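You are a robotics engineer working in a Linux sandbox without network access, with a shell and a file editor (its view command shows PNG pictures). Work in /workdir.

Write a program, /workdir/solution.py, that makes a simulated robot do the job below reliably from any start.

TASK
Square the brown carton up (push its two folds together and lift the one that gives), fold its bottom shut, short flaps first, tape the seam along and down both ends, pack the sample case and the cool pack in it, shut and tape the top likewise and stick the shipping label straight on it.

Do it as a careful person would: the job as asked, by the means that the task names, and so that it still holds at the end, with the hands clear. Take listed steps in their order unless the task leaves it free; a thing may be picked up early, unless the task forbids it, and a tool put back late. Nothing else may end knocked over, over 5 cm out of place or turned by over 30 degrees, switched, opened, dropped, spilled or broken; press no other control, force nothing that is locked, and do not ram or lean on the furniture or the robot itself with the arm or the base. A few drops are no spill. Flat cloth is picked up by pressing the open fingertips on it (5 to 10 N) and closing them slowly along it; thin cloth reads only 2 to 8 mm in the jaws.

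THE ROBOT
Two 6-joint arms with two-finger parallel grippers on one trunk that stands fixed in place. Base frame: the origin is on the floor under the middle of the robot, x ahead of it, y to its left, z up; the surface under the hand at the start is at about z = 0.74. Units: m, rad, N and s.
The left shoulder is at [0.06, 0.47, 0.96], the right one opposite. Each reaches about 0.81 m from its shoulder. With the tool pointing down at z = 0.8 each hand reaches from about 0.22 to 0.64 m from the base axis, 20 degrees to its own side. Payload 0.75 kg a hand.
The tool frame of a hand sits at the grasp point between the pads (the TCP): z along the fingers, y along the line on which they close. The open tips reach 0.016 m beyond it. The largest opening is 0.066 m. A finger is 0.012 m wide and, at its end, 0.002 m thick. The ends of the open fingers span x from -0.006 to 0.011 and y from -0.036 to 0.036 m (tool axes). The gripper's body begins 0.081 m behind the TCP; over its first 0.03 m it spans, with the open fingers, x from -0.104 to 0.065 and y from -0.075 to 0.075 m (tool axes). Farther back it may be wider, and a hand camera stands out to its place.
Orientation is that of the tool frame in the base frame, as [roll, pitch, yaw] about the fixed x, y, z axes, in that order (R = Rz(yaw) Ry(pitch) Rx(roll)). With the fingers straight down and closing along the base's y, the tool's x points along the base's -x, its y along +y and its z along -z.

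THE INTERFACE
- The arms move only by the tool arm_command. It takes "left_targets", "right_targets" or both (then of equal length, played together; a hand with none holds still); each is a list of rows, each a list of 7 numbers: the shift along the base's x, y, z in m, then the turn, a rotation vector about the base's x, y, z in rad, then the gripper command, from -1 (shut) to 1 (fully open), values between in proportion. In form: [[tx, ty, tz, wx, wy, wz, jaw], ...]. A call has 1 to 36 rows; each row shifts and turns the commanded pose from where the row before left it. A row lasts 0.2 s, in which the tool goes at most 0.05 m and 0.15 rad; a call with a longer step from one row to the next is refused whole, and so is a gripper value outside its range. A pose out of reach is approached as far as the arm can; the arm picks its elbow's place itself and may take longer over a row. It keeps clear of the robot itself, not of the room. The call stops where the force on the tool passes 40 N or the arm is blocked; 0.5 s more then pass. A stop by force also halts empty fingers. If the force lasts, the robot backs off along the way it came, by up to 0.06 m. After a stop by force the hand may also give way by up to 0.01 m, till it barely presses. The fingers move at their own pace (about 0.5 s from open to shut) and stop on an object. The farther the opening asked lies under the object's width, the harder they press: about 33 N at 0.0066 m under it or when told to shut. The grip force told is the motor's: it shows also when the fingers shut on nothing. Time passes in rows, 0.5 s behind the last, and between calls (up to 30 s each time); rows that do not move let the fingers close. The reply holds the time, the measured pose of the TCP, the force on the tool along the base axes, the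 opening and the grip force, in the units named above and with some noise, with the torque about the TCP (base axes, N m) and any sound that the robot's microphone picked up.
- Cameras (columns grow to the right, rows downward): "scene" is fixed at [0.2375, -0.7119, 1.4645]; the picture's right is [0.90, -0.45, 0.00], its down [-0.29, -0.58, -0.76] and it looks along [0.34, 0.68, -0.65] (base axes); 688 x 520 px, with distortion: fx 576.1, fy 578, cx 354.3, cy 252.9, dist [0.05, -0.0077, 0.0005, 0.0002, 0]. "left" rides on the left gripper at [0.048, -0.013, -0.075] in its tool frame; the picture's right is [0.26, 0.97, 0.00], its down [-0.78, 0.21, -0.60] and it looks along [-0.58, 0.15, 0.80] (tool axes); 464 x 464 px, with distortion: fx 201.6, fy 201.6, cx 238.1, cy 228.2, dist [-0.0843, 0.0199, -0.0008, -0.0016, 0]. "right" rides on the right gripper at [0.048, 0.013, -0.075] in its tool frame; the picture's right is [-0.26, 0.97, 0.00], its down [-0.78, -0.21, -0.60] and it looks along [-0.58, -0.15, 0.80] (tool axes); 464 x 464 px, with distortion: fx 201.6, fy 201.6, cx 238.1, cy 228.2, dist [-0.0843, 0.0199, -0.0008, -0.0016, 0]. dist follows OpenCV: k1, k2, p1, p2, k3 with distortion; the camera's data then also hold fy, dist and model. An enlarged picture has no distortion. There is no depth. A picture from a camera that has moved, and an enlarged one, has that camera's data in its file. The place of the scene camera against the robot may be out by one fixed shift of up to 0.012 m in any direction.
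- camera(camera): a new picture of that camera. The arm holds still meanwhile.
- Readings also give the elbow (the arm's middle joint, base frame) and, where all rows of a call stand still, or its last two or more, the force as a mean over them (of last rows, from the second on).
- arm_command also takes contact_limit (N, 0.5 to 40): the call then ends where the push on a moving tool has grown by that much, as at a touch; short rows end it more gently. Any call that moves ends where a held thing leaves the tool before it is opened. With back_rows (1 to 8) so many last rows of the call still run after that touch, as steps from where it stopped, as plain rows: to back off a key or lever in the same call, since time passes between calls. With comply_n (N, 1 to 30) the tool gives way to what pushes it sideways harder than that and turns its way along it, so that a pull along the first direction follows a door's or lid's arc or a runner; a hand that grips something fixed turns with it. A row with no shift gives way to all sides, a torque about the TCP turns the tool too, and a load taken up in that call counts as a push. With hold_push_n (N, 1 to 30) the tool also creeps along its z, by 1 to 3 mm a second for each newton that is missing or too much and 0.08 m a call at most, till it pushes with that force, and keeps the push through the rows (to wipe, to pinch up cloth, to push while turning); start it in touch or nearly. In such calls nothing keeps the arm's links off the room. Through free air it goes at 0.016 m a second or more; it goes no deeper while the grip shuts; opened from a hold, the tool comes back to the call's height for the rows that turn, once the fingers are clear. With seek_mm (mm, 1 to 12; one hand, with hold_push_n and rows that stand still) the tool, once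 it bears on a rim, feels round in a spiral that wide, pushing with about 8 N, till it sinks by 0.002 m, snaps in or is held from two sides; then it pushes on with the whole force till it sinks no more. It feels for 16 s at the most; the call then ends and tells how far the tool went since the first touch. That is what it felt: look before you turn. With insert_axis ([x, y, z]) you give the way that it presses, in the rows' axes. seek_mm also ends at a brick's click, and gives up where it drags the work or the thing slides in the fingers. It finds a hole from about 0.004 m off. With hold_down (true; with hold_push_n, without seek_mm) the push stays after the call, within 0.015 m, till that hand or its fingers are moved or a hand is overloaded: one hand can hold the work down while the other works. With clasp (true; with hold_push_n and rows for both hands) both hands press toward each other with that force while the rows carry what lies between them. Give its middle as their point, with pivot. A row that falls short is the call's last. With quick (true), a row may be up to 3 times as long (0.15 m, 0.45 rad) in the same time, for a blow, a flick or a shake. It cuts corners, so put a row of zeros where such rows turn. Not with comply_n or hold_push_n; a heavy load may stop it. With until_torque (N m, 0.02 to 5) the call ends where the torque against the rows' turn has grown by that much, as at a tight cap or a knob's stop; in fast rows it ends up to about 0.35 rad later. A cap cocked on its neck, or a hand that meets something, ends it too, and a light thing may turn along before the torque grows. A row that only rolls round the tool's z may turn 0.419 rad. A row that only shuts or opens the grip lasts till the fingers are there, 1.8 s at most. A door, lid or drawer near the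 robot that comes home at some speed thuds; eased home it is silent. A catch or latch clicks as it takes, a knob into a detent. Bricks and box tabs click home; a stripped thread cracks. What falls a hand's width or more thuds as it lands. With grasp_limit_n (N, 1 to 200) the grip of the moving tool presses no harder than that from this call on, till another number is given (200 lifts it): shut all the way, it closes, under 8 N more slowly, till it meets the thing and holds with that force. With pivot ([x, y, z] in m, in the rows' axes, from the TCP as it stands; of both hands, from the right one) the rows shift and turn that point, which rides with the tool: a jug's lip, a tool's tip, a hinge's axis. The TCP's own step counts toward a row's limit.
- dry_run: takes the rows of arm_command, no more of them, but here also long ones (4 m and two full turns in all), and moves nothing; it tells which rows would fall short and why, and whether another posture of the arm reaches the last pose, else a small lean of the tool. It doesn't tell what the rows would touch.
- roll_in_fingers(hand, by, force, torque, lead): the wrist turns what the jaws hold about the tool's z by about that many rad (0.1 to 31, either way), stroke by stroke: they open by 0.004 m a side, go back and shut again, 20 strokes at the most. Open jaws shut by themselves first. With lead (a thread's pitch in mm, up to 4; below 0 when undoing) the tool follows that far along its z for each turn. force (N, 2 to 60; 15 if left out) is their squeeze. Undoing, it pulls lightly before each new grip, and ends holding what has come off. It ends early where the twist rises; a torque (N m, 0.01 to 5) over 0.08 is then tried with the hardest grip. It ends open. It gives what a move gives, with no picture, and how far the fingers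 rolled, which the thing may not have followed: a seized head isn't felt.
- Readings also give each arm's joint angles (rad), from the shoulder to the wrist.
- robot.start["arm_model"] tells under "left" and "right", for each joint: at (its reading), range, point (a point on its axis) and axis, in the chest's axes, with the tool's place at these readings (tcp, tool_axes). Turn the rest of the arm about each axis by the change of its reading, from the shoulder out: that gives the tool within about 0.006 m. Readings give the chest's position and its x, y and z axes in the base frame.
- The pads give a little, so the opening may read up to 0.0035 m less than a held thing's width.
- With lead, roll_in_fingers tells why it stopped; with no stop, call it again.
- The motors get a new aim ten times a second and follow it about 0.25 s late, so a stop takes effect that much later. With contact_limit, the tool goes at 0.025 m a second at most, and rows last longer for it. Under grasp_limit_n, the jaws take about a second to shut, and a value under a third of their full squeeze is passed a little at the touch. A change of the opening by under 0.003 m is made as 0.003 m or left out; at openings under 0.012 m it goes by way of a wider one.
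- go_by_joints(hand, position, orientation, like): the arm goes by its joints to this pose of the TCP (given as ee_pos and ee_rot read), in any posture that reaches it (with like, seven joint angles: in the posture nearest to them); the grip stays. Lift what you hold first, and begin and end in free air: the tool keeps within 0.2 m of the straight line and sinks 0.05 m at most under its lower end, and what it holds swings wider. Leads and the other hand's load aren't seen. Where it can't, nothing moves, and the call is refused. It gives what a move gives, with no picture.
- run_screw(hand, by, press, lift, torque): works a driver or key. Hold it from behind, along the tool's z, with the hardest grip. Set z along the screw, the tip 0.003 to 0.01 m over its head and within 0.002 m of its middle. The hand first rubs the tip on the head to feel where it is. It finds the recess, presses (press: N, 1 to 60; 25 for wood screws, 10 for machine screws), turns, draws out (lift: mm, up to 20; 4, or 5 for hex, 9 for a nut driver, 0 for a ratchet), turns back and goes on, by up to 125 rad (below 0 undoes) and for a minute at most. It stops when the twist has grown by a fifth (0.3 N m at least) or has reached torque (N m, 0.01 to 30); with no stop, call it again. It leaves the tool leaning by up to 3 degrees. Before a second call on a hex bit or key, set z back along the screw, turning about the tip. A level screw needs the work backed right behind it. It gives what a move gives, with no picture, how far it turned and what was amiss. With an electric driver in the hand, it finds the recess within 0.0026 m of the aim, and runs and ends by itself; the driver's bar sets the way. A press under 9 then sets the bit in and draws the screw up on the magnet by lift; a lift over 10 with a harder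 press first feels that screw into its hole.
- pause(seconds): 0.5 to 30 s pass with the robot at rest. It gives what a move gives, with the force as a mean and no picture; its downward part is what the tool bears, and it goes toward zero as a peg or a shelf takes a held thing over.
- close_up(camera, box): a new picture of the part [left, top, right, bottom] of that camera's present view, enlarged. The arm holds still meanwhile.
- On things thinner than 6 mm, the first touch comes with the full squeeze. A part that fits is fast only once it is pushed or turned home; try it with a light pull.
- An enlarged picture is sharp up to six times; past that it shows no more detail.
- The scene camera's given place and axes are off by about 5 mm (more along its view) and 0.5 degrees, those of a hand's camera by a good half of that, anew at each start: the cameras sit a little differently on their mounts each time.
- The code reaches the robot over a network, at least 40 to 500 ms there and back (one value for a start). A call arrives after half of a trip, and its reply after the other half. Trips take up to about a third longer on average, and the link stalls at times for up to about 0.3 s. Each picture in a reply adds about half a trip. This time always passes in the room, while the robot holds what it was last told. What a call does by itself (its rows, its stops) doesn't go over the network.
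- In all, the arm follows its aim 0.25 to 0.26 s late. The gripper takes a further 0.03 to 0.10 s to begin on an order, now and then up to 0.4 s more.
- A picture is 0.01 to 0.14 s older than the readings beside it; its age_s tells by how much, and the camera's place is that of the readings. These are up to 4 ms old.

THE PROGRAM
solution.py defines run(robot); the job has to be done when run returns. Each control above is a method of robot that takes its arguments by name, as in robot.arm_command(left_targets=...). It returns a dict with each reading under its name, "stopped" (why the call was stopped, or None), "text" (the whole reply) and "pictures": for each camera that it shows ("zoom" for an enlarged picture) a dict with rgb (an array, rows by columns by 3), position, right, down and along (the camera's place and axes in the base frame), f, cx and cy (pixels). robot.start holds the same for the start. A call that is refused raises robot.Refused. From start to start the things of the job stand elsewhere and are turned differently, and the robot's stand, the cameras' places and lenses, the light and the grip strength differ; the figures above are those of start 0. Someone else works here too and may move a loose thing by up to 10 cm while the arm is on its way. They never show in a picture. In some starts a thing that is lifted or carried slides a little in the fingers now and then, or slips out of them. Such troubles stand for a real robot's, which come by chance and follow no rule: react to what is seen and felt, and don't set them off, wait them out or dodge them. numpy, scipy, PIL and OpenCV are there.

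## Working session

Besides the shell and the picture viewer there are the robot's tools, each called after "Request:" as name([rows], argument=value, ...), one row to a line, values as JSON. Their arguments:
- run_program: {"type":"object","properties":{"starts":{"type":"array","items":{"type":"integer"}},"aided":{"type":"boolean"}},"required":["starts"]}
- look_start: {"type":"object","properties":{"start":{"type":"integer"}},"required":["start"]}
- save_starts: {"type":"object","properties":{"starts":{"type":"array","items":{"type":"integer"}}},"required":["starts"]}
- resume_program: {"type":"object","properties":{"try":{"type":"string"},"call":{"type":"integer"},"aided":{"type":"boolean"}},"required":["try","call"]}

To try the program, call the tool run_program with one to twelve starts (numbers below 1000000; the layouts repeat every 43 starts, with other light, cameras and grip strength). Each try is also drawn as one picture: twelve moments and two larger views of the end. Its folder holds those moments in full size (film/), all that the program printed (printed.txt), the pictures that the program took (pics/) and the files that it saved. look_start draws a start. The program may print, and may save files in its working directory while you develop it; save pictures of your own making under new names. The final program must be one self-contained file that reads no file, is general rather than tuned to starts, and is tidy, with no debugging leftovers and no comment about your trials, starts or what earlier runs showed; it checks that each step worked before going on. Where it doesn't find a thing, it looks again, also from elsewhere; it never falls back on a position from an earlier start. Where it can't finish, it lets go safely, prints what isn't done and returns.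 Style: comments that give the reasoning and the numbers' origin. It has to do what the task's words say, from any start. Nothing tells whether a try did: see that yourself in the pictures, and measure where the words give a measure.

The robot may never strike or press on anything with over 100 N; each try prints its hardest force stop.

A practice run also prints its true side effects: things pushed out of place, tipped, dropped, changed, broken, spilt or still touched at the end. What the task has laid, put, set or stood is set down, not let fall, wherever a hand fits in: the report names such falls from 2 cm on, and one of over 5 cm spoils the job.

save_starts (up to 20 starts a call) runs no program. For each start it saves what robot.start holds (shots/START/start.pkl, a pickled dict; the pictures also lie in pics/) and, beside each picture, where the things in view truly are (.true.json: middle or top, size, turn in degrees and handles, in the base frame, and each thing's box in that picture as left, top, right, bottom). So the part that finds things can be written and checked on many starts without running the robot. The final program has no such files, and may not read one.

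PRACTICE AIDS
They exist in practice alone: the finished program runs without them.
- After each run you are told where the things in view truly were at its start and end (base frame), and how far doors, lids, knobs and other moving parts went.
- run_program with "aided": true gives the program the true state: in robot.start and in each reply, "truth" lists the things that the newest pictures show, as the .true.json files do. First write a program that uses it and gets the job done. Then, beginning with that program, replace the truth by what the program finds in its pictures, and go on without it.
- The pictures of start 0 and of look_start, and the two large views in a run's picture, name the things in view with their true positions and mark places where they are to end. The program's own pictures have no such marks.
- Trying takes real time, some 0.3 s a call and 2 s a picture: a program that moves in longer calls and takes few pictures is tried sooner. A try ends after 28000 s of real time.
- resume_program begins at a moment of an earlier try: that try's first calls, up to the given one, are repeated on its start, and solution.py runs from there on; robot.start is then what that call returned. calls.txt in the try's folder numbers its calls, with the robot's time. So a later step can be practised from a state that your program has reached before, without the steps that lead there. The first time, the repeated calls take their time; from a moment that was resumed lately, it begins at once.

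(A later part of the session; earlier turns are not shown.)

Request:
run_program(starts=[3021,3023,3024,3026,3027,3028,3030,3034,3038,3041], aided=false)

```text
start 3021: the program ran to its end; ended at 1174 s after 837 calls; force stops 0; side effects: none; picture: runs/108_start3021/film.png
truly, at the start (base frame, m): brown carton middle [0.41, 0.012, 0.742], turned -97.0 degrees; sample case middle [0.365, 0.249, 0.771], turned 95.0 degrees; brown carton inside top [0.366, 0.018, 0.816], turned -97.0 degrees; cool pack middle [0.469, 0.258, 0.761], turned 95.0 degrees; shipping label middle [0.604, 0.242, 0.815], turned -86.0 degrees; cold goods tray middle [0.417, 0.253, 0.748], turned 95.0 degrees; brown carton back bottom flap middle [0.306, -0.121, 0.751], turned to 0.0 degrees (shut 90.0, open 0.0); label feeder middle [0.629, 0.243, 0.777], turned -86.0 degrees; brown carton right bottom flap middle [0.306, -0.154, 0.744], turned to -0.0 degrees (shut 90.0, open 0.0); brown carton front bottom flap middle [0.323, 0.023, 0.742], turned to 0.0 degrees (shut 90.0, open 0.0); brown carton back wall middle [0.393, -0.131, 0.751], turned to 178.0 degrees (shut 90.0, open 0.0); brown carton left bottom flap middle [0.331, 0.055, 0.748], turned to 0.0 degrees (shut 90.0, open 0.0); brown carton right wall middle [0.389, -0.164, 0.744], turned to 2.0 degrees (shut 90.0, open 0.0); brown carton left wall middle [0.414, 0.045, 0.748], turned to 2.0 degrees (shut 90.0, open 0.0); brown carton back top flap middle [0.48, -0.142, 0.751], turned to 0.0 degrees (shut 90.0, open 0.0); brown carton right top flap middle [0.472, -0.174, 0.744], turned to -0.0 degrees (shut 90.0, open 0.0)
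truly, at the end (base frame, m): brown carton middle [0.387, -0.213, 0.792], turned 176.0 degrees; shipping label middle [0.388, -0.124, 0.845], turned -96.0 degrees; brown carton front top flap middle [0.389, -0.177, 0.843], turned to 90.1 degrees (shut 90.0, open 0.0); brown carton right top flap middle [0.32, -0.132, 0.839], turned to 89.9 degrees (shut 90.0, open 0.0); red tape gun middle [0.456, -0.34, 0.769], turned -4.0 degrees; brown carton left top flap middle [0.459, -0.146, 0.839], turned to 89.9 degrees (shut 90.0, open 0.0); cold goods tray middle [0.417, 0.253, 0.748], turned 95.0 degrees; brown carton back top flap middle [0.389, -0.102, 0.843], turned to 90.2 degrees (shut 90.0, open 0.0); brown carton right wall middle [0.283, -0.131, 0.792], turned to 87.3 degrees (shut 90.0, open 0.0); brown carton back wall middle [0.392, -0.065, 0.792], turned to 92.7 degrees (shut 90.0, open 0.0); brown carton left wall middle [0.496, -0.147, 0.792], turned to 87.3 degrees (shut 90.0, open 0.0); label feeder middle [0.629, 0.243, 0.777], turned -86.0 degrees
truly, parts that move: brown carton back bottom flap turns from 90 (shut) to 0 (open) degrees: 0 at the start, 0 to 90.4 on the way, 90 at the end; brown carton right bottom flap turns from 90 (shut) to 0 (open) degrees: -0 at the start, -0 to 152.9 on the way, 89.7 at the end; brown carton front bottom flap turns from 90 (shut) to 0 (open) degrees: 0 at the start, -2 to 90.4 on the way, 90 at the end; brown carton back wall turns from 90 (shut) to 0 (open) degrees: 178 at the start, 45 to 178 on the way, 92.7 at the end; brown carton left bottom flap turns from 90 (shut) to 0 (open) degrees: 0 at the start, 0 to 153.2 on the way, 89.7 at the end; brown carton right wall turns from 90 (shut) to 0 (open) degrees: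 2 at the start, 2 to 135 on the way, 87.3 at the end; brown carton left wall turns from 90 (shut) to 0 (open) degrees: 2 at the start, 2 to 135 on the way, 87.3 at the end; brown carton back top flap turns from 90 (shut) to 0 (open) degrees: 0 at the start, -80.9 to 90.4 on the way, 90.2 at the end
Could not tape the top: the roller lays no tape on the seam.
The carton is packed, taped and labelled.

start 3023: the program ran to its end; ended at 2177 s after 1034 calls; force stops 0; side effects: none; picture: runs/108_start3023/film.png
truly, at the start (base frame, m): sample case middle [0.423, 0.128, 0.771], turned -176.0 degrees; brown carton inside top [0.426, -0.149, 0.816], turned -130.0 degrees; cool pack middle [0.415, 0.232, 0.761], turned -176.0 degrees; shipping label middle [0.601, 0.103, 0.815], turned -74.0 degrees; cold goods tray middle [0.419, 0.18, 0.748], turned -176.0 degrees; label feeder middle [0.626, 0.11, 0.777], turned -74.0 degrees; brown carton left bottom flap middle [0.417, -0.098, 0.748], turned to 0.0 degrees (shut 90.0, open 0.0); brown carton back bottom flap middle [0.299, -0.231, 0.751], turned to 0.0 degrees (shut 90.0, open 0.0); brown carton front bottom flap middle [0.393, -0.121, 0.742], turned to 0.0 degrees (shut 90.0, open 0.0); brown carton back wall middle [0.366, -0.288, 0.751], turned to 178.0 degrees (shut 90.0, open 0.0); brown carton left wall middle [0.481, -0.153, 0.748], turned to 2.0 degrees (shut 90.0, open 0.0); brown carton back top flap middle [0.433, -0.345, 0.751], turned to 0.0 degrees (shut 90.0, open 0.0); brown carton left top flap middle [0.545, -0.207, 0.748], turned to 0.0 degrees (shut 90.0, open 0.0); brown carton front top flap middle [0.526, -0.234, 0.742], turned to 0.0 degrees (shut 90.0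, open 0.0)
truly, at the end (base frame, m): brown carton middle [0.388, -0.205, 0.792], turned 177.0 degrees; cool pack middle [0.377, -0.092, 0.764], turned -2.0 degrees; shipping label middle [0.601, 0.103, 0.815], turned -74.0 degrees; brown carton front top flap middle [0.39, -0.175, 0.865], turned to 53.4 degrees (shut 90.0, open 0.0); brown carton right top flap middle [0.322, -0.126, 0.841], turned to 87.7 degrees (shut 90.0, open 0.0); cold goods tray middle [0.419, 0.18, 0.748], turned -176.0 degrees; brown carton back top flap middle [0.393, -0.086, 0.865], turned to 52.8 degrees (shut 90.0, open 0.0); brown carton left top flap middle [0.461, -0.135, 0.841], turned to 87.8 degrees (shut 90.0, open 0.0); brown carton right wall middle [0.285, -0.124, 0.792], turned to 89.0 degrees (shut 90.0, open 0.0); brown carton back wall middle [0.395, -0.056, 0.792], turned to 91.0 degrees (shut 90.0, open 0.0); brown carton left wall middle [0.498, -0.137, 0.792], turned to 89.0 degrees (shut 90.0, open 0.0); label feeder middle [0.626, 0.11, 0.777], turned -74.0 degrees
truly, parts that move: brown carton left bottom flap turns from 90 (shut) to 0 (open) degrees: 0 at the start, 0 to 153 on the way, 89.7 at the end; brown carton back bottom flap turns from 90 (shut) to 0 (open) degrees: 0 at the start, 0 to 90.7 on the way, 90.1 at the end; brown carton front bottom flap turns from 90 (shut) to 0 (open) degrees: 0 at the start, -2 to 90.6 on the way, 90 at the end; brown carton back wall turns from 90 (shut) to 0 (open) degrees: 178 at the start, 45 to 178 on the way, 91 at the end; brown carton left wall turns from 90 (shut) to 0 (open) degrees: 2 at the start, 2 to 135 on the way, 89 at the end; brown carton back top flap turns from 90 (shut) to 0 (open) degrees: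 0 at the start, -80.1 to 90.6 on the way, 52.8 at the end; brown carton left top flap turns from 90 (shut) to 0 (open) degrees: 0 at the start, 0 to 143.3 on the way, 87.8 at the end; brown carton front top flap turns from 90 (shut) to 0 (open) degrees: 0 at the start, -68 to 90.7 on the way, 53.4 at the end
Could not lay the tape gun aside: stopped in row 15 (right hand): the held thing left the tool; the commanded pose is now the measured one.
Could not lay the tape gun aside: the tape gun is not to be found.
Could not lay the tape gun aside: the tape gun is not to be found.
Could not lay the tape gun aside: the tape gun is not to be found.
Could not pack the cool pack: stopped in row 5 (left hand): the held thing left the tool; the commanded pose is now the measured one.
Could not tape the top: the tape gun is not to be found.
Could not tape the top: the tape gun is not to be found.
Could not tape the top: the tape gun is not to be found.
Could not tape the top: the tape gun is not to be found.
Not done: lay the tape gun aside; tape the top; put the tape gun back; stick the label on; take the hands away.

start 3024: the program ran to its end; ended at 1207 s after 780 calls; force stops 0; side effects: none; picture: runs/108_start3024/film.png
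truly, at the start (base frame, m): brown carton middle [0.384, -0.048, 0.742], turned -53.0 degrees; sample case middle [0.418, 0.208, 0.771], turned -90.0 degrees; brown carton inside top [0.348, -0.074, 0.816], turned -53.0 degrees; cool pack middle [0.314, 0.208, 0.761], turned -90.0 degrees; shipping label middle [0.541, 0.204, 0.815], turned -73.0 degrees; brown carton back wall middle [0.47, -0.164, 0.751], turned to 178.0 degrees (shut 90.0, open 0.0); brown carton back bottom flap middle [0.4, -0.216, 0.751], turned to 0.0 degrees (shut 90.0, open 0.0); brown carton front bottom flap middle [0.313, -0.1, 0.742], turned to 0.0 degrees (shut 90.0, open 0.0); brown carton left wall middle [0.364, -0.022, 0.748], turned to 2.0 degrees (shut 90.0, open 0.0); brown carton left bottom flap middle [0.297, -0.071, 0.748], turned to 0.0 degrees (shut 90.0, open 0.0); brown carton back top flap middle [0.54, -0.112, 0.751], turned to 0.0 degrees (shut 90.0, open 0.0); brown carton front top flap middle [0.454, 0.004, 0.742], turned to 0.0 degrees (shut 90.0, open 0.0); brown carton left top flap middle [0.431, 0.028, 0.748], turned to 0.0 degrees (shut 90.0, open 0.0); red tape gun middle [0.377, -0.392, 0.769], turned 0.0 degrees; cold goods tray middle [0.366, 0.208, 0.748], turned -90.0 degrees; label feeder middle [0.566, 0.212, 0.777], turned -73.0 degrees
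truly, at the end (base frame, m): brown carton middle [0.384, -0.21, 0.792], turned 175.0 degrees; shipping label middle [0.392, -0.113, 0.845], turned -97.0 degrees; brown carton front top flap middle [0.388, -0.173, 0.843], turned to 90.1 degrees (shut 90.0, open 0.0); red tape gun middle [0.36, -0.391, 0.769], turned 4.0 degrees; brown carton right top flap middle [0.318, -0.129, 0.839], turned to 89.9 degrees (shut 90.0, open 0.0); cold goods tray middle [0.365, 0.209, 0.748], turned -90.0 degrees; brown carton left top flap middle [0.457, -0.143, 0.839], turned to 89.9 degrees (shut 90.0, open 0.0); brown carton back top flap middle [0.388, -0.098, 0.843], turned to 90.3 degrees (shut 90.0, open 0.0); brown carton right wall middle [0.281, -0.127, 0.792], turned to 87.7 degrees (shut 90.0, open 0.0); brown carton back wall middle [0.391, -0.062, 0.792], turned to 92.3 degrees (shut 90.0, open 0.0); label feeder middle [0.566, 0.212, 0.777], turned -73.0 degrees; brown carton left wall middle [0.494, -0.145, 0.792], turned to 87.7 degrees (shut 90.0, open 0.0)
truly, parts that move: brown carton back wall turns from 90 (shut) to 0 (open) degrees: 178 at the start, 45 to 178 on the way, 92.3 at the end; brown carton back bottom flap turns from 90 (shut) to 0 (open) degrees: 0 at the start, 0 to 90.4 on the way, 90.1 at the end; brown carton front bottom flap turns from 90 (shut) to 0 (open) degrees: 0 at the start, -2 to 90.4 on the way, 90 at the end; brown carton left wall turns from 90 (shut) to 0 (open) degrees: 2 at the start, 2 to 135 on the way, 87.7 at the end; brown carton left bottom flap turns from 90 (shut) to 0 (open) degrees: 0 at the start, 0 to 152.3 on the way, 89.7 at the end; brown carton back top flap turns from 90 (shut) to 0 (open) degrees: 0 at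 the start, -80.3 to 90.4 on the way, 90.3 at the end; brown carton front top flap turns from 90 (shut) to 0 (open) degrees: 0 at the start, -69.4 to 90.4 on the way, 90.1 at the end; brown carton left top flap turns from 90 (shut) to 0 (open) degrees: 0 at the start, 0 to 146.3 on the way, 89.9 at the end
Could not pack the sample case: stopped in row 1 (left hand): the held thing left the tool; the commanded pose is now the measured one.
The carton is packed, taped and labelled.

start 3026: the program ran to its end; ended at 1132 s after 758 calls; force stops 0; side effects: none; picture: runs/108_start3026/film.png
truly, at the start (base frame, m): brown carton middle [0.394, -0.148, 0.742], turned -77.0 degrees; sample case middle [0.387, 0.194, 0.771], turned 13.0 degrees; brown carton inside top [0.35, -0.158, 0.816], turned -77.0 degrees; cool pack middle [0.41, 0.093, 0.761], turned 13.0 degrees; shipping label middle [0.586, 0.138, 0.815], turned -119.0 degrees; cold goods tray middle [0.398, 0.143, 0.748], turned 13.0 degrees; brown carton left bottom flap middle [0.305, -0.135, 0.748], turned to 0.0 degrees (shut 90.0, open 0.0); brown carton left wall middle [0.387, -0.117, 0.748], turned to 2.0 degrees (shut 90.0, open 0.0); brown carton front bottom flap middle [0.308, -0.168, 0.742], turned to 0.0 degrees (shut 90.0, open 0.0); brown carton left top flap middle [0.468, -0.098, 0.748], turned to 0.0 degrees (shut 90.0, open 0.0); label feeder middle [0.609, 0.125, 0.777], turned -119.0 degrees; brown carton front top flap middle [0.479, -0.129, 0.742], turned to 0.0 degrees (shut 90.0, open 0.0); brown carton back bottom flap middle [0.34, -0.309, 0.751], turned to 0.0 degrees (shut 90.0, open 0.0); brown carton back wall middle [0.426, -0.29, 0.751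], turned to 178.0 degrees (shut 90.0, open 0.0); brown carton back top flap middle [0.511, -0.27, 0.751], turned to 0.0 degrees (shut 90.0, open 0.0)
truly, at the end (base frame, m): brown carton middle [0.383, -0.211, 0.792], turned 177.0 degrees; shipping label middle [0.388, -0.116, 0.845], turned -94.0 degrees; brown carton front top flap middle [0.386, -0.174, 0.843], turned to 90.2 degrees (shut 90.0, open 0.0); brown carton right top flap middle [0.316, -0.131, 0.839], turned to 89.9 degrees (shut 90.0, open 0.0); cold goods tray middle [0.398, 0.143, 0.748], turned 13.0 degrees; brown carton left top flap middle [0.455, -0.141, 0.839], turned to 89.9 degrees (shut 90.0, open 0.0); brown carton back top flap middle [0.386, -0.099, 0.843], turned to 90.2 degrees (shut 90.0, open 0.0); brown carton right wall middle [0.279, -0.13, 0.792], turned to 88.3 degrees (shut 90.0, open 0.0); red tape gun middle [0.45, -0.495, 0.769], turned 6.0 degrees; brown carton back wall middle [0.388, -0.062, 0.792], turned to 91.7 degrees (shut 90.0, open 0.0); brown carton left wall middle [0.492, -0.142, 0.792], turned to 88.3 degrees (shut 90.0, open 0.0); label feeder middle [0.609, 0.125, 0.777], turned -119.0 degrees
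truly, parts that move: brown carton left bottom flap turns from 90 (shut) to 0 (open) degrees: 0 at the start, 0 to 153.3 on the way, 89.7 at the end; brown carton left wall turns from 90 (shut) to 0 (open) degrees: 2 at the start, 2 to 135 on the way, 88.3 at the end; brown carton front bottom flap turns from 90 (shut) to 0 (open) degrees: 0 at the start, -2 to 90.5 on the way, 90 at the end; brown carton left top flap turns from 90 (shut) to 0 (open) degrees: 0 at the start, 0 to 144.8 on the way, 89.9 at the end; brown carton front top flap turns from 90 (shut) to 0 (open) degrees: 0 at the start, -63.3 to 90.5 on the way, 90.2 at the end; brown carton back bottom flap turns from 90 (shut) to 0 (open) degrees: 0 at the start, 0 to 90.5 on the way, 90 at the end; brown carton back wall turns from 90 (shut) to 0 (open) degrees: 178 at the start, 45 to 178 on the way, 91.7 at the end; brown carton back top flap turns from 90 (shut) to 0 (open) degrees: 0 at the start, -73.8 to 90.4 on the way, 90.2 at the end
The carton is packed, taped and labelled.

start 3027: the program ran to its end; ended at 1215 s after 813 calls; force stops 0; side effects: none; picture: runs/108_start3027/film.png
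truly, at the start (base frame, m): brown carton middle [0.422, -0.172, 0.742], turned -114.0 degrees; sample case middle [0.448, 0.148, 0.771], turned -101.0 degrees; brown carton inside top [0.381, -0.153, 0.816], turned -114.0 degrees; cool pack middle [0.345, 0.167, 0.761], turned -101.0 degrees; shipping label middle [0.602, 0.097, 0.815], turned -112.0 degrees; brown carton left bottom flap middle [0.359, -0.107, 0.748], turned to 0.0 degrees (shut 90.0, open 0.0); brown carton left wall middle [0.435, -0.142, 0.748], turned to 2.0 degrees (shut 90.0, open 0.0); brown carton front bottom flap middle [0.342, -0.135, 0.742], turned to 0.0 degrees (shut 90.0, open 0.0); brown carton back bottom flap middle [0.282, -0.267, 0.751], turned to 0.0 degrees (shut 90.0, open 0.0); brown carton back wall middle [0.362, -0.304, 0.751], turned to 178.0 degrees (shut 90.0, open 0.0); brown carton left top flap middle [0.511, -0.176, 0.748], turned to 0.0 degrees (shut 90.0, open 0.0); brown carton front top flap middle [0.501, -0.208, 0.742], turned to 0.0 degrees (shut 90.0, open 0.0); cold goods tray middle [0.397, 0.158, 0.748], turned -101.0 degrees; brown carton back top flap middle [0.442, -0.34, 0.751], turned to 0.0 degrees (shut 90.0, open 0.0); label feeder middle [0.626, 0.088, 0.777], turned -112.0 degrees; red tape gun middle [0.491, -0.506, 0.769], turned -14.0 degrees
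truly, at the end (base frame, m): brown carton middle [0.382, -0.212, 0.792], turned 177.0 degrees; shipping label middle [0.383, -0.116, 0.845], turned -94.0 degrees; brown carton front top flap middle [0.384, -0.175, 0.843], turned to 90.1 degrees (shut 90.0, open 0.0); brown carton right top flap middle [0.313, -0.133, 0.839], turned to 89.9 degrees (shut 90.0, open 0.0); cold goods tray middle [0.397, 0.158, 0.748], turned -101.0 degrees; brown carton left top flap middle [0.452, -0.143, 0.839], turned to 89.9 degrees (shut 90.0, open 0.0); brown carton back top flap middle [0.381, -0.1, 0.843], turned to 90.2 degrees (shut 90.0, open 0.0); brown carton right wall middle [0.276, -0.132, 0.792], turned to 87.3 degrees (shut 90.0, open 0.0); brown carton back wall middle [0.383, -0.064, 0.792], turned to 92.7 degrees (shut 90.0, open 0.0); red tape gun middle [0.481, -0.503, 0.769], turned -13.0 degrees; brown carton left wall middle [0.489, -0.144, 0.792], turned to 87.3 degrees (shut 90.0, open 0.0); label feeder middle [0.626, 0.088, 0.777], turned -112.0 degrees
truly, parts that move: brown carton left bottom flap turns from 90 (shut) to 0 (open) degrees: 0 at the start, 0 to 152.9 on the way, 89.7 at the end; brown carton left wall turns from 90 (shut) to 0 (open) degrees: 2 at the start, 2 to 135 on the way, 87.3 at the end; brown carton front bottom flap turns from 90 (shut) to 0 (open) degrees: 0 at the start, -2 to 90.4 on the way, 90 at the end; brown carton back bottom flap turns from 90 (shut) to 0 (open) degrees: 0 at the start, 0 to 90.4 on the way, 90.1 at the end; brown carton back wall turns from 90 (shut) to 0 (open) degrees: 178 at the start, 45 to 178 on the way, 92.7 at the end; brown carton left top flap turns from 90 (shut) to 0 (open) degrees: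 0 at the start, 0 to 146.5 on the way, 89.9 at the end; brown carton front top flap turns from 90 (shut) to 0 (open) degrees: 0 at the start, -68.4 to 90.4 on the way, 90.1 at the end; brown carton back top flap turns from 90 (shut) to 0 (open) degrees: 0 at the start, -78 to 90.4 on the way, 90.2 at the end
Could not square the carton up: the fingers did not come down on the table beside the carton.
The carton is packed, taped and labelled.

start 3028: the program ran to its end; ended at 1128 s after 756 calls; force stops 0; side effects: none; picture: runs/108_start3028/film.png
truly, at the start (base frame, m): brown carton middle [0.407, -0.139, 0.742], turned -70.0 degrees; sample case middle [0.487, 0.165, 0.771], turned -81.0 degrees; brown carton inside top [0.365, -0.154, 0.816], turned -70.0 degrees; cool pack middle [0.384, 0.149, 0.761], turned -81.0 degrees; shipping label middle [0.644, 0.074, 0.815], turned -78.0 degrees; cold goods tray middle [0.435, 0.157, 0.748], turned -81.0 degrees; brown carton back wall middle [0.457, -0.275, 0.751], turned to 178.0 degrees (shut 90.0, open 0.0); brown carton back bottom flap middle [0.375, -0.305, 0.751], turned to 0.0 degrees (shut 90.0, open 0.0); brown carton front bottom flap middle [0.325, -0.169, 0.742], turned to 0.0 degrees (shut 90.0, open 0.0); brown carton back top flap middle [0.539, -0.244, 0.751], turned to 0.0 degrees (shut 90.0, open 0.0); brown carton left wall middle [0.396, -0.108, 0.748], turned to 2.0 degrees (shut 90.0, open 0.0); brown carton left bottom flap middle [0.317, -0.137, 0.748], turned to 0.0 degrees (shut 90.0, open 0.0); brown carton front top flap middle [0.489, -0.108, 0.742], turned to 0.0 degrees (shut 90.0, open 0.0); brown carton left top flap middle [0.474, -0.079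, 0.748], turned to 0.0 degrees (shut 90.0, open 0.0); red tape gun middle [0.5, -0.484, 0.769], turned 22.0 degrees; label feeder middle [0.669, 0.079, 0.777], turned -78.0 degrees
truly, at the end (base frame, m): brown carton middle [0.382, -0.208, 0.792], turned 177.0 degrees; shipping label middle [0.386, -0.111, 0.845], turned -93.0 degrees; brown carton front top flap middle [0.384, -0.171, 0.843], turned to 90.2 degrees (shut 90.0, open 0.0); brown carton right top flap middle [0.314, -0.13, 0.839], turned to 90.0 degrees (shut 90.0, open 0.0); cold goods tray middle [0.435, 0.157, 0.748], turned -81.0 degrees; brown carton left top flap middle [0.454, -0.138, 0.839], turned to 90.0 degrees (shut 90.0, open 0.0); brown carton back top flap middle [0.385, -0.096, 0.843], turned to 90.3 degrees (shut 90.0, open 0.0); brown carton right wall middle [0.277, -0.128, 0.792], turned to 88.8 degrees (shut 90.0, open 0.0); brown carton back wall middle [0.386, -0.059, 0.792], turned to 91.2 degrees (shut 90.0, open 0.0); red tape gun middle [0.486, -0.483, 0.769], turned 24.0 degrees; brown carton left wall middle [0.491, -0.139, 0.792], turned to 88.8 degrees (shut 90.0, open 0.0)
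truly, parts that move: brown carton back wall turns from 90 (shut) to 0 (open) degrees: 178 at the start, 45 to 178 on the way, 91.2 at the end; brown carton back bottom flap turns from 90 (shut) to 0 (open) degrees: 0 at the start, 0 to 90.6 on the way, 90 at the end; brown carton front bottom flap turns from 90 (shut) to 0 (open) degrees: 0 at the start, -2.1 to 90.6 on the way, 90 at the end; brown carton back top flap turns from 90 (shut) to 0 (open) degrees: 0 at the start, -83.7 to 90.4 on the way, 90.3 at the end; brown carton left wall turns from 90 (shut) to 0 (open) degrees: 2 at the start, 2 to 135 on the way, 88.8 at the end; brown carton left bottom flap turns from 90 (shut) to 0 (open) degrees: 0 at the start, 0 to 154.6 on the way, 89.7 at the end; brown carton front top flap turns from 90 (shut) to 0 (open) degrees: 0 at the start, -67.2 to 90.5 on the way, 90.2 at the end; brown carton left top flap turns from 90 (shut) to 0 (open) degrees: 0 at the start, 0 to 145.3 on the way, 90 at the end
The carton is packed, taped and labelled.

start 3030: the program ran to its end; ended at 1088 s after 760 calls; force stops 0; side effects: none; picture: runs/108_start3030/film.png
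truly, at the start (base frame, m): brown carton middle [0.348, -0.099, 0.742], turned -60.0 degrees; sample case middle [0.307, 0.144, 0.771], turned 92.0 degrees; brown carton inside top [0.31, -0.121, 0.816], turned -60.0 degrees; cool pack middle [0.41, 0.148, 0.761], turned 92.0 degrees; shipping label middle [0.591, 0.142, 0.815], turned -92.0 degrees; brown carton left wall middle [0.332, -0.071, 0.748], turned to 2.0 degrees (shut 90.0, open 0.0); brown carton left bottom flap middle [0.259, -0.112, 0.748], turned to 0.0 degrees (shut 90.0, open 0.0); brown carton front bottom flap middle [0.272, -0.142, 0.742], turned to 0.0 degrees (shut 90.0, open 0.0); cold goods tray middle [0.358, 0.146, 0.748], turned 92.0 degrees; brown carton left top flap middle [0.405, -0.03, 0.748], turned to 0.0 degrees (shut 90.0, open 0.0); brown carton front top flap middle [0.425, -0.056, 0.742], turned to 0.0 degrees (shut 90.0, open 0.0); brown carton back wall middle [0.42, -0.225, 0.751], turned to 178.0 degrees (shut 90.0, open 0.0); brown carton back bottom flap middle [0.344, -0.268, 0.751], turned to 0.0 degrees (shut 90.0, open 0.0); brown carton back top flap middle [0.496, -0.182, 0.751], turned to 0.0 degrees (shut 90.0, open 0.0); label feeder middle [0.616, 0.141, 0.777], turned -92.0 degrees; red tape gun middle [0.408, -0.437, 0.769], turned 7.0 degrees
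truly, at the end (base frame, m): brown carton middle [0.383, -0.209, 0.792], turned 176.0 degrees; shipping label middle [0.392, -0.109, 0.845], turned -92.0 degrees; brown carton front top flap middle [0.385, -0.172, 0.843], turned to 90.2 degrees (shut 90.0, open 0.0); brown carton right top flap middle [0.315, -0.129, 0.839], turned to 89.9 degrees (shut 90.0, open 0.0); red tape gun middle [0.4, -0.438, 0.769], turned 7.0 degrees; cold goods tray middle [0.358, 0.146, 0.748], turned 92.0 degrees; brown carton left top flap middle [0.455, -0.14, 0.839], turned to 89.9 degrees (shut 90.0, open 0.0); brown carton back top flap middle [0.384, -0.097, 0.843], turned to 90.3 degrees (shut 90.0, open 0.0); brown carton right wall middle [0.278, -0.128, 0.792], turned to 87.8 degrees (shut 90.0, open 0.0); brown carton back wall middle [0.387, -0.06, 0.792], turned to 92.2 degrees (shut 90.0, open 0.0); brown carton left wall middle [0.492, -0.141, 0.792], turned to 87.8 degrees (shut 90.0, open 0.0); brown carton back bottom flap middle [0.384, -0.097, 0.742], turned to 90.0 degrees (shut 90.0, open 0.0); label feeder middle [0.617, 0.141, 0.777], turned -92.0 degrees
truly, parts that move: brown carton left wall turns from 90 (shut) to 0 (open) degrees: 2 at the start, 2 to 135 on the way, 87.8 at the end; brown carton left bottom flap turns from 90 (shut) to 0 (open) degrees: 0 at the start, 0 to 150.8 on the way, 89.7 at the end; brown carton front bottom flap turns from 90 (shut) to 0 (open) degrees: 0 at the start, -1.9 to 90.4 on the way, 90 at the end; brown carton left top flap turns from 90 (shut) to 0 (open) degrees: 0 at the start, 0 to 145.6 on the way, 89.9 at the end; brown carton front top flap turns from 90 (shut) to 0 (open) degrees: 0 at the start, -64.3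 to 90.3 on the way, 90.2 at the end; brown carton back wall turns from 90 (shut) to 0 (open) degrees: 178 at the start, 45 to 178 on the way, 92.2 at the end; brown carton back bottom flap turns from 90 (shut) to 0 (open) degrees: 0 at the start, 0 to 90.4 on the way, 90 at the end; brown carton back top flap turns from 90 (shut) to 0 (open) degrees: 0 at the start, -79.1 to 90.4 on the way, 90.3 at the end
The carton is packed, taped and labelled.

start 3034: the program ran to its end; ended at 1388 s after 748 calls; force stops 0; side effects: none; picture: runs/108_start3034/film.png
truly, at the start (base frame, m): brown carton middle [0.367, -0.028, 0.742], turned -90.0 degrees; sample case middle [0.414, 0.22, 0.771], turned -90.0 degrees; brown carton inside top [0.322, -0.028, 0.816], turned -90.0 degrees; cool pack middle [0.31, 0.22, 0.761], turned -90.0 degrees; shipping label middle [0.536, 0.19, 0.815], turned -90.0 degrees; cold goods tray middle [0.362, 0.22, 0.748], turned -90.0 degrees; label feeder middle [0.562, 0.19, 0.777], turned -90.0 degrees; brown carton left bottom flap middle [0.283, 0.005, 0.748], turned to 0.0 degrees (shut 90.0, open 0.0); brown carton front bottom flap middle [0.279, -0.028, 0.742], turned to 0.0 degrees (shut 90.0, open 0.0); brown carton left wall middle [0.367, 0.005, 0.748], turned to 2.0 degrees (shut 90.0, open 0.0); brown carton left top flap middle [0.451, 0.005, 0.748], turned to 0.0 degrees (shut 90.0, open 0.0); brown carton back bottom flap middle [0.279, -0.173, 0.751], turned to 0.0 degrees (shut 90.0, open 0.0); brown carton back wall middle [0.367, -0.173, 0.751], turned to 178.0 degrees (shut 90.0, open 0.0); brown carton front top flap middle [0.455, -0.028, 0.742], turned to 0.0 degrees (shut 90.0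, open 0.0); brown carton back top flap middle [0.455, -0.173, 0.751], turned to 0.0 degrees (shut 90.0, open 0.0)
truly, at the end (base frame, m): brown carton middle [0.383, -0.213, 0.792], turned 176.0 degrees; shipping label middle [0.387, -0.116, 0.845], turned -95.0 degrees; brown carton front top flap middle [0.385, -0.176, 0.843], turned to 90.1 degrees (shut 90.0, open 0.0); red tape gun middle [0.393, -0.394, 0.769], turned 4.0 degrees; brown carton right top flap middle [0.315, -0.132, 0.839], turned to 89.9 degrees (shut 90.0, open 0.0); cold goods tray middle [0.362, 0.22, 0.748], turned -90.0 degrees; brown carton left top flap middle [0.455, -0.145, 0.839], turned to 89.9 degrees (shut 90.0, open 0.0); brown carton back top flap middle [0.384, -0.101, 0.843], turned to 90.3 degrees (shut 90.0, open 0.0); brown carton right wall middle [0.278, -0.131, 0.792], turned to 87.4 degrees (shut 90.0, open 0.0); brown carton back wall middle [0.387, -0.064, 0.792], turned to 92.6 degrees (shut 90.0, open 0.0); label feeder middle [0.562, 0.19, 0.777], turned -90.0 degrees; brown carton left wall middle [0.491, -0.146, 0.792], turned to 87.4 degrees (shut 90.0, open 0.0)
truly, parts that move: brown carton left bottom flap turns from 90 (shut) to 0 (open) degrees: 0 at the start, 0 to 151.1 on the way, 89.7 at the end; brown carton front bottom flap turns from 90 (shut) to 0 (open) degrees: 0 at the start, -2.1 to 90.4 on the way, 90 at the end; brown carton left wall turns from 90 (shut) to 0 (open) degrees: 2 at the start, 2 to 135 on the way, 87.4 at the end; brown carton left top flap turns from 90 (shut) to 0 (open) degrees: 0 at the start, 0 to 146.1 on the way, 89.9 at the end; brown carton back bottom flap turns from 90 (shut) to 0 (open) degrees: 0 at the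 start, 0 to 90.4 on the way, 90 at the end; brown carton back wall turns from 90 (shut) to 0 (open) degrees: 178 at the start, 45 to 178 on the way, 92.6 at the end; brown carton front top flap turns from 90 (shut) to 0 (open) degrees: 0 at the start, -63.5 to 90.4 on the way, 90.1 at the end; brown carton back top flap turns from 90 (shut) to 0 (open) degrees: 0 at the start, -77.7 to 90.4 on the way, 90.3 at the end
The carton is packed, taped and labelled.

start 3038: the program ran to its end; ended at 1140 s after 746 calls; force stops 0; side effects: none; picture: runs/108_start3038/film.png
truly, at the start (base frame, m): brown carton middle [0.417, -0.078, 0.742], turned -90.0 degrees; sample case middle [0.383, 0.309, 0.771], turned 13.0 degrees; brown carton inside top [0.372, -0.078, 0.816], turned -90.0 degrees; cool pack middle [0.407, 0.207, 0.761], turned 13.0 degrees; shipping label middle [0.586, 0.14, 0.815], turned -90.0 degrees; brown carton left bottom flap middle [0.333, -0.045, 0.748], turned to 0.0 degrees (shut 90.0, open 0.0); brown carton front bottom flap middle [0.329, -0.078, 0.742], turned to 0.0 degrees (shut 90.0, open 0.0); brown carton back bottom flap middle [0.329, -0.223, 0.751], turned to 0.0 degrees (shut 90.0, open 0.0); cold goods tray middle [0.395, 0.258, 0.748], turned 13.0 degrees; brown carton left wall middle [0.417, -0.045, 0.748], turned to 2.0 degrees (shut 90.0, open 0.0); brown carton back wall middle [0.417, -0.223, 0.751], turned to 178.0 degrees (shut 90.0, open 0.0); brown carton left top flap middle [0.501, -0.045, 0.748], turned to 0.0 degrees (shut 90.0, open 0.0); brown carton front top flap middle [0.505, -0.078, 0.742], turned to 0.0 degrees (shut 90.0, open 0.0); brown carton back top flap middle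 [0.505, -0.223, 0.751], turned to 0.0 degrees (shut 90.0, open 0.0); label feeder middle [0.612, 0.14, 0.777], turned -90.0 degrees
truly, at the end (base frame, m): brown carton middle [0.383, -0.21, 0.792], turned 176.0 degrees; shipping label middle [0.381, -0.114, 0.845], turned -95.0 degrees; brown carton front top flap middle [0.385, -0.173, 0.843], turned to 90.2 degrees (shut 90.0, open 0.0); brown carton right top flap middle [0.314, -0.13, 0.839], turned to 90.0 degrees (shut 90.0, open 0.0); red tape gun middle [0.441, -0.447, 0.769], turned 3.0 degrees; cold goods tray middle [0.395, 0.258, 0.748], turned 13.0 degrees; brown carton left top flap middle [0.454, -0.142, 0.839], turned to 90.0 degrees (shut 90.0, open 0.0); brown carton back top flap middle [0.383, -0.098, 0.843], turned to 90.3 degrees (shut 90.0, open 0.0); brown carton right wall middle [0.277, -0.129, 0.792], turned to 87.3 degrees (shut 90.0, open 0.0); brown carton back wall middle [0.385, -0.061, 0.792], turned to 92.7 degrees (shut 90.0, open 0.0); brown carton left wall middle [0.491, -0.142, 0.792], turned to 87.3 degrees (shut 90.0, open 0.0); label feeder middle [0.612, 0.14, 0.777], turned -90.0 degrees
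truly, parts that move: brown carton left bottom flap turns from 90 (shut) to 0 (open) degrees: 0 at the start, 0 to 152.8 on the way, 89.7 at the end; brown carton front bottom flap turns from 90 (shut) to 0 (open) degrees: 0 at the start, -2 to 90.4 on the way, 90.1 at the end; brown carton back bottom flap turns from 90 (shut) to 0 (open) degrees: 0 at the start, 0 to 90.4 on the way, 90.1 at the end; brown carton left wall turns from 90 (shut) to 0 (open) degrees: 2 at the start, 2 to 135 on the way, 87.3 at the end; brown carton back wall turns from 90 (shut) to 0 (open) degrees: 178 at the start, 45 to 178 on the way, 92.7 at the end; brown carton left top flap turns from 90 (shut) to 0 (open) degrees: 0 at the start, 0 to 147.9 on the way, 90 at the end; brown carton front top flap turns from 90 (shut) to 0 (open) degrees: 0 at the start, -69.9 to 90.4 on the way, 90.2 at the end; brown carton back top flap turns from 90 (shut) to 0 (open) degrees: 0 at the start, -82.4 to 90.3 on the way, 90.3 at the end
The carton is packed, taped and labelled.

start 3041: the program ran to its end; ended at 1419 s after 825 calls; force stops 0; side effects: none; picture: runs/108_start3041/film.png
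truly, at the start (base frame, m): brown carton middle [0.408, -0.106, 0.742], turned -86.0 degrees; sample case middle [0.532, 0.171, 0.771], turned -80.0 degrees; brown carton inside top [0.364, -0.109, 0.816], turned -86.0 degrees; cool pack middle [0.429, 0.152, 0.761], turned -80.0 degrees; shipping label middle [0.676, 0.161, 0.815], turned -85.0 degrees; brown carton left bottom flap middle [0.323, -0.079, 0.748], turned to 0.0 degrees (shut 90.0, open 0.0); brown carton front bottom flap middle [0.321, -0.112, 0.742], turned to 0.0 degrees (shut 90.0, open 0.0); cold goods tray middle [0.481, 0.162, 0.748], turned -80.0 degrees; brown carton left wall middle [0.406, -0.073, 0.748], turned to 2.0 degrees (shut 90.0, open 0.0); brown carton back bottom flap middle [0.331, -0.256, 0.751], turned to 0.0 degrees (shut 90.0, open 0.0); brown carton left top flap middle [0.49, -0.067, 0.748], turned to 0.0 degrees (shut 90.0, open 0.0); brown carton back wall middle [0.419, -0.25, 0.751], turned to 178.0 degrees (shut 90.0, open 0.0); brown carton front top flap middle [0.496, -0.099, 0.742], turned to 0.0 degrees (shut 90.0, open 0.0); brown carton back top flap middle [0.506, -0.244, 0.751], turned to 0.0 degrees (shut 90.0, open 0.0); label feeder middle [0.702, 0.163, 0.777], turned -85.0 degrees
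truly, at the end (base frame, m): brown carton middle [0.391, -0.21, 0.792], turned 177.0 degrees; shipping label middle [0.395, -0.114, 0.845], turned -94.0 degrees; brown carton front top flap middle [0.393, -0.173, 0.843], turned to 90.1 degrees (shut 90.0, open 0.0); brown carton right top flap middle [0.322, -0.13, 0.839], turned to 90.0 degrees (shut 90.0, open 0.0); brown carton left top flap middle [0.462, -0.142, 0.839], turned to 90.0 degrees (shut 90.0, open 0.0); brown carton back top flap middle [0.391, -0.099, 0.843], turned to 90.3 degrees (shut 90.0, open 0.0); brown carton right wall middle [0.285, -0.13, 0.792], turned to 87.3 degrees (shut 90.0, open 0.0); red tape gun middle [0.48, -0.446, 0.769], turned -8.0 degrees; cold goods tray middle [0.481, 0.162, 0.748], turned -80.0 degrees; brown carton back wall middle [0.393, -0.062, 0.792], turned to 92.7 degrees (shut 90.0, open 0.0); brown carton left wall middle [0.498, -0.142, 0.792], turned to 87.3 degrees (shut 90.0, open 0.0)
truly, parts that move: brown carton left bottom flap turns from 90 (shut) to 0 (open) degrees: 0 at the start, 0 to 154.9 on the way, 89.7 at the end; brown carton front bottom flap turns from 90 (shut) to 0 (open) degrees: 0 at the start, -2 to 90.4 on the way, 90 at the end; brown carton left wall turns from 90 (shut) to 0 (open) degrees: 2 at the start, 2 to 135 on the way, 87.3 at the end; brown carton back bottom flap turns from 90 (shut) to 0 (open) degrees: 0 at the start, 0 to 90.4 on the way, 90 at the end; brown carton left top flap turns from 90 (shut) to 0 (open) degrees: 0 at the start, 0 to 147 on the way, 90 at the end; brown carton back wall turns from 90 (shut) to 0 (open) degrees: 178 at the start, 45 to 178 on the way, 92.7 at the end; brown carton front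 top flap turns from 90 (shut) to 0 (open) degrees: 0 at the start, -68.7 to 90.4 on the way, 90.1 at the end; brown carton back top flap turns from 90 (shut) to 0 (open) degrees: 0 at the start, -78.2 to 90.4 on the way, 90.3 at the end
Could not square the carton up: a fingertip has slid over its fold.
The carton is packed, taped and labelled.
```

```bash
cd /workdir; cat /tmp/dry.txt | cut -c1-170 | tail -26; ls runs/108_start3021/ runs/108_start3021/film; cat dev/ends.py
```

```text
17: drag[ 8. 60.]0 drag[0. 0.]19 drag[-40. -40.]0 <square t> arms-1 <tape the> (5) <pack the> (4) arms-1 <tape the> arms-1 <stick th>
18: drag[0. 0.]-15 drag[-57.   0.]0 <square t> arms-1 <tape the> (5) <pack the> (4) arms-1 <tape the> arms-1 <stick th>
19: drag[ 17. -20.]0 <square t> 25/5 <turn it > arms-1 <tape the> (5) <pack the> (4) arms-1 <tape the> arms-1 <stick th>
20: drag[0. 0.]-35 3/25 <square t> arms-1 <tape the> (5) <pack the> (4) arms-1 <tape the> arms-1 <stick th>
21: drag[  2. -20.]0 4/4 <square t> 4/9 <turn it > arms-1 <tape the> 2/18 <stand it> (5) <pack the> 1 <pack the> (4) arms-1 <tape the> arms-1 <stick th>
22: 9/4 <square t> arms-1 <tape the> (5) <pack the> (4) arms-1 <tape the> arms-1 <stick th>
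23: drag[-39. -40.]0 <square t> arms-1 <tape the> (4) arms-1 <tape the> arms-1 <stick th>
24: drag[-17. -40.]0 18/7 <square t> arms-1 <tape the> (5) <pack the> (4) arms-1 <tape the> arms-1 <stick th>
25: drag[ 3. 40.]0 <square t> arms-1 <tape the> (5) <pack the> (4) arms-1 <tape the> arms-1 <stick th>
26: drag[-30. -40.]0 <square t> arms-1 <tape the> (5) <pack the> (4) arms-1 <tape the> arms-1 <stick th>
27: drag[-17.  20.]0 <square t> arms-1 <tape the> (5) <pack the> (4) arms-1 <tape the> arms-1 <stick th>
28: drag[-27.   0.]0 <square t> arms-1 <tape the> (5) <pack the> (4) arms-1 <tape the> arms-1 <stick th>
29: drag[0. 0.]15 drag[-56. -20.]0 <square t> arms-1 <tape the> 4/18 <stand it> (5) <pack the> (4) arms-1 <tape the> arms-1 <stick th>
30: drag[0. 0.]-33 1 <square t> arms-1 <tape the> (9) 1 <pack the> 1 <pack the> (4) arms-1 <tape the> arms-1 <stick th>
31: arms-1 <tape the> (4) arms-1 <tape the> arms-1 <stick th>
32: drag[0. 0.]-32 drag[ -5. -40.]0 <square t> arms-1 <tape the> (5) <pack the> (4) arms-1 <tape the> arms-1 <stick th>
33: drag[0. 0.]-19 <square t> arms-1 <tape the> (5) <pack the> (4) arms-1 <tape the> arms-1 <stick th>
34: -2/3 <square t> 5/9 <turn it > arms-1 <tape the> 7/25 <stand it> (6) 7 <pack the> 7 <pack the> (4) arms-1 <tape the> arms-1 <stick th>
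35: drag[  0. -60.]0 <square t> arms-1 <tape the> (5) <pack the> (4) arms-1 <tape the> arms-1 <stick th>
36: drag[-25.   0.]0 <square t> arms-1 <tape the> (9) 1 <pack the> 1 <pack the> (4) arms-1 <tape the> arms-1 <stick th>
37: arms-1 <tape the> (5) <pack the> (4) arms-1 <tape the> arms-1 <stick th>
38: drag[0. 0.]-42 drag[  5. -40.]0 <square t> arms-1 <tape the> (5) <pack the> (4) arms-1 <tape the> arms-1 <stick th>
39: drag[-17. -40.]0 18/7 <square t> arms-1 <tape the> (5) <pack the> (4) arms-1 <tape the> arms-1 <stick th>
40: drag[-17. -40.]0 18/7 <square t> arms-1 <tape the> (5) <pack the> (4) arms-1 <tape the> arms-1 <stick th>
41: drag[-17. -40.]0 18/7 <square t> arms-1 <tape the> (5) <pack the> (4) arms-1 <tape the> arms-1 <stick th>
42: drag[-17. -40.]0 18/7 <square t> arms-1 <tape the> (5) <pack the> (4) arms-1 <tape the> arms-1 <stick th>
runs/108_start3021/:
calls.txt
film
film.png
pics
printed.txt
solution.py

runs/108_start3021/film:
00_0s.png
01_130s.png
02_330s.png
03_510s.png
04_670s.png
05_734s.png
06_857s.png
07_952s.png
08_1092s.png
09_1102s.png
10_1150s.png
11_1174s.png
"""ends.py RUN... : the last views of the carton, cropped"""
exec(open('/workdir/dev/lib.py').read())
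ims=[];L=[]
for r in sys.argv[1:]:
    H=hist(r); S=pickle.load(open(rundir(r)+'/states.pkl','rb')); b=job(r,max(k for k in S if k!='scene')); N=[(m,k['camera'],name) for m,name,k,_ in H if name in('camera','close_up')]
    for m,c,name in N[-5:]:
        p=load(pic_file(r,m)); d=b.carton.pose.p-p['position']; z=d@p['along']; u=p['cx']+p['f']*(d@p['right'])/z; v=p['cy']+p['f']*(d@p['down'])/z; h=int(.14*p['f']/z)
        ims.append(cv2.getRectSubPix(p['rgb'],(2*h,2*h),(float(u),float(v)))); L.append(r[-4:]+c[0])
sheet(ims,5,260,L)
```

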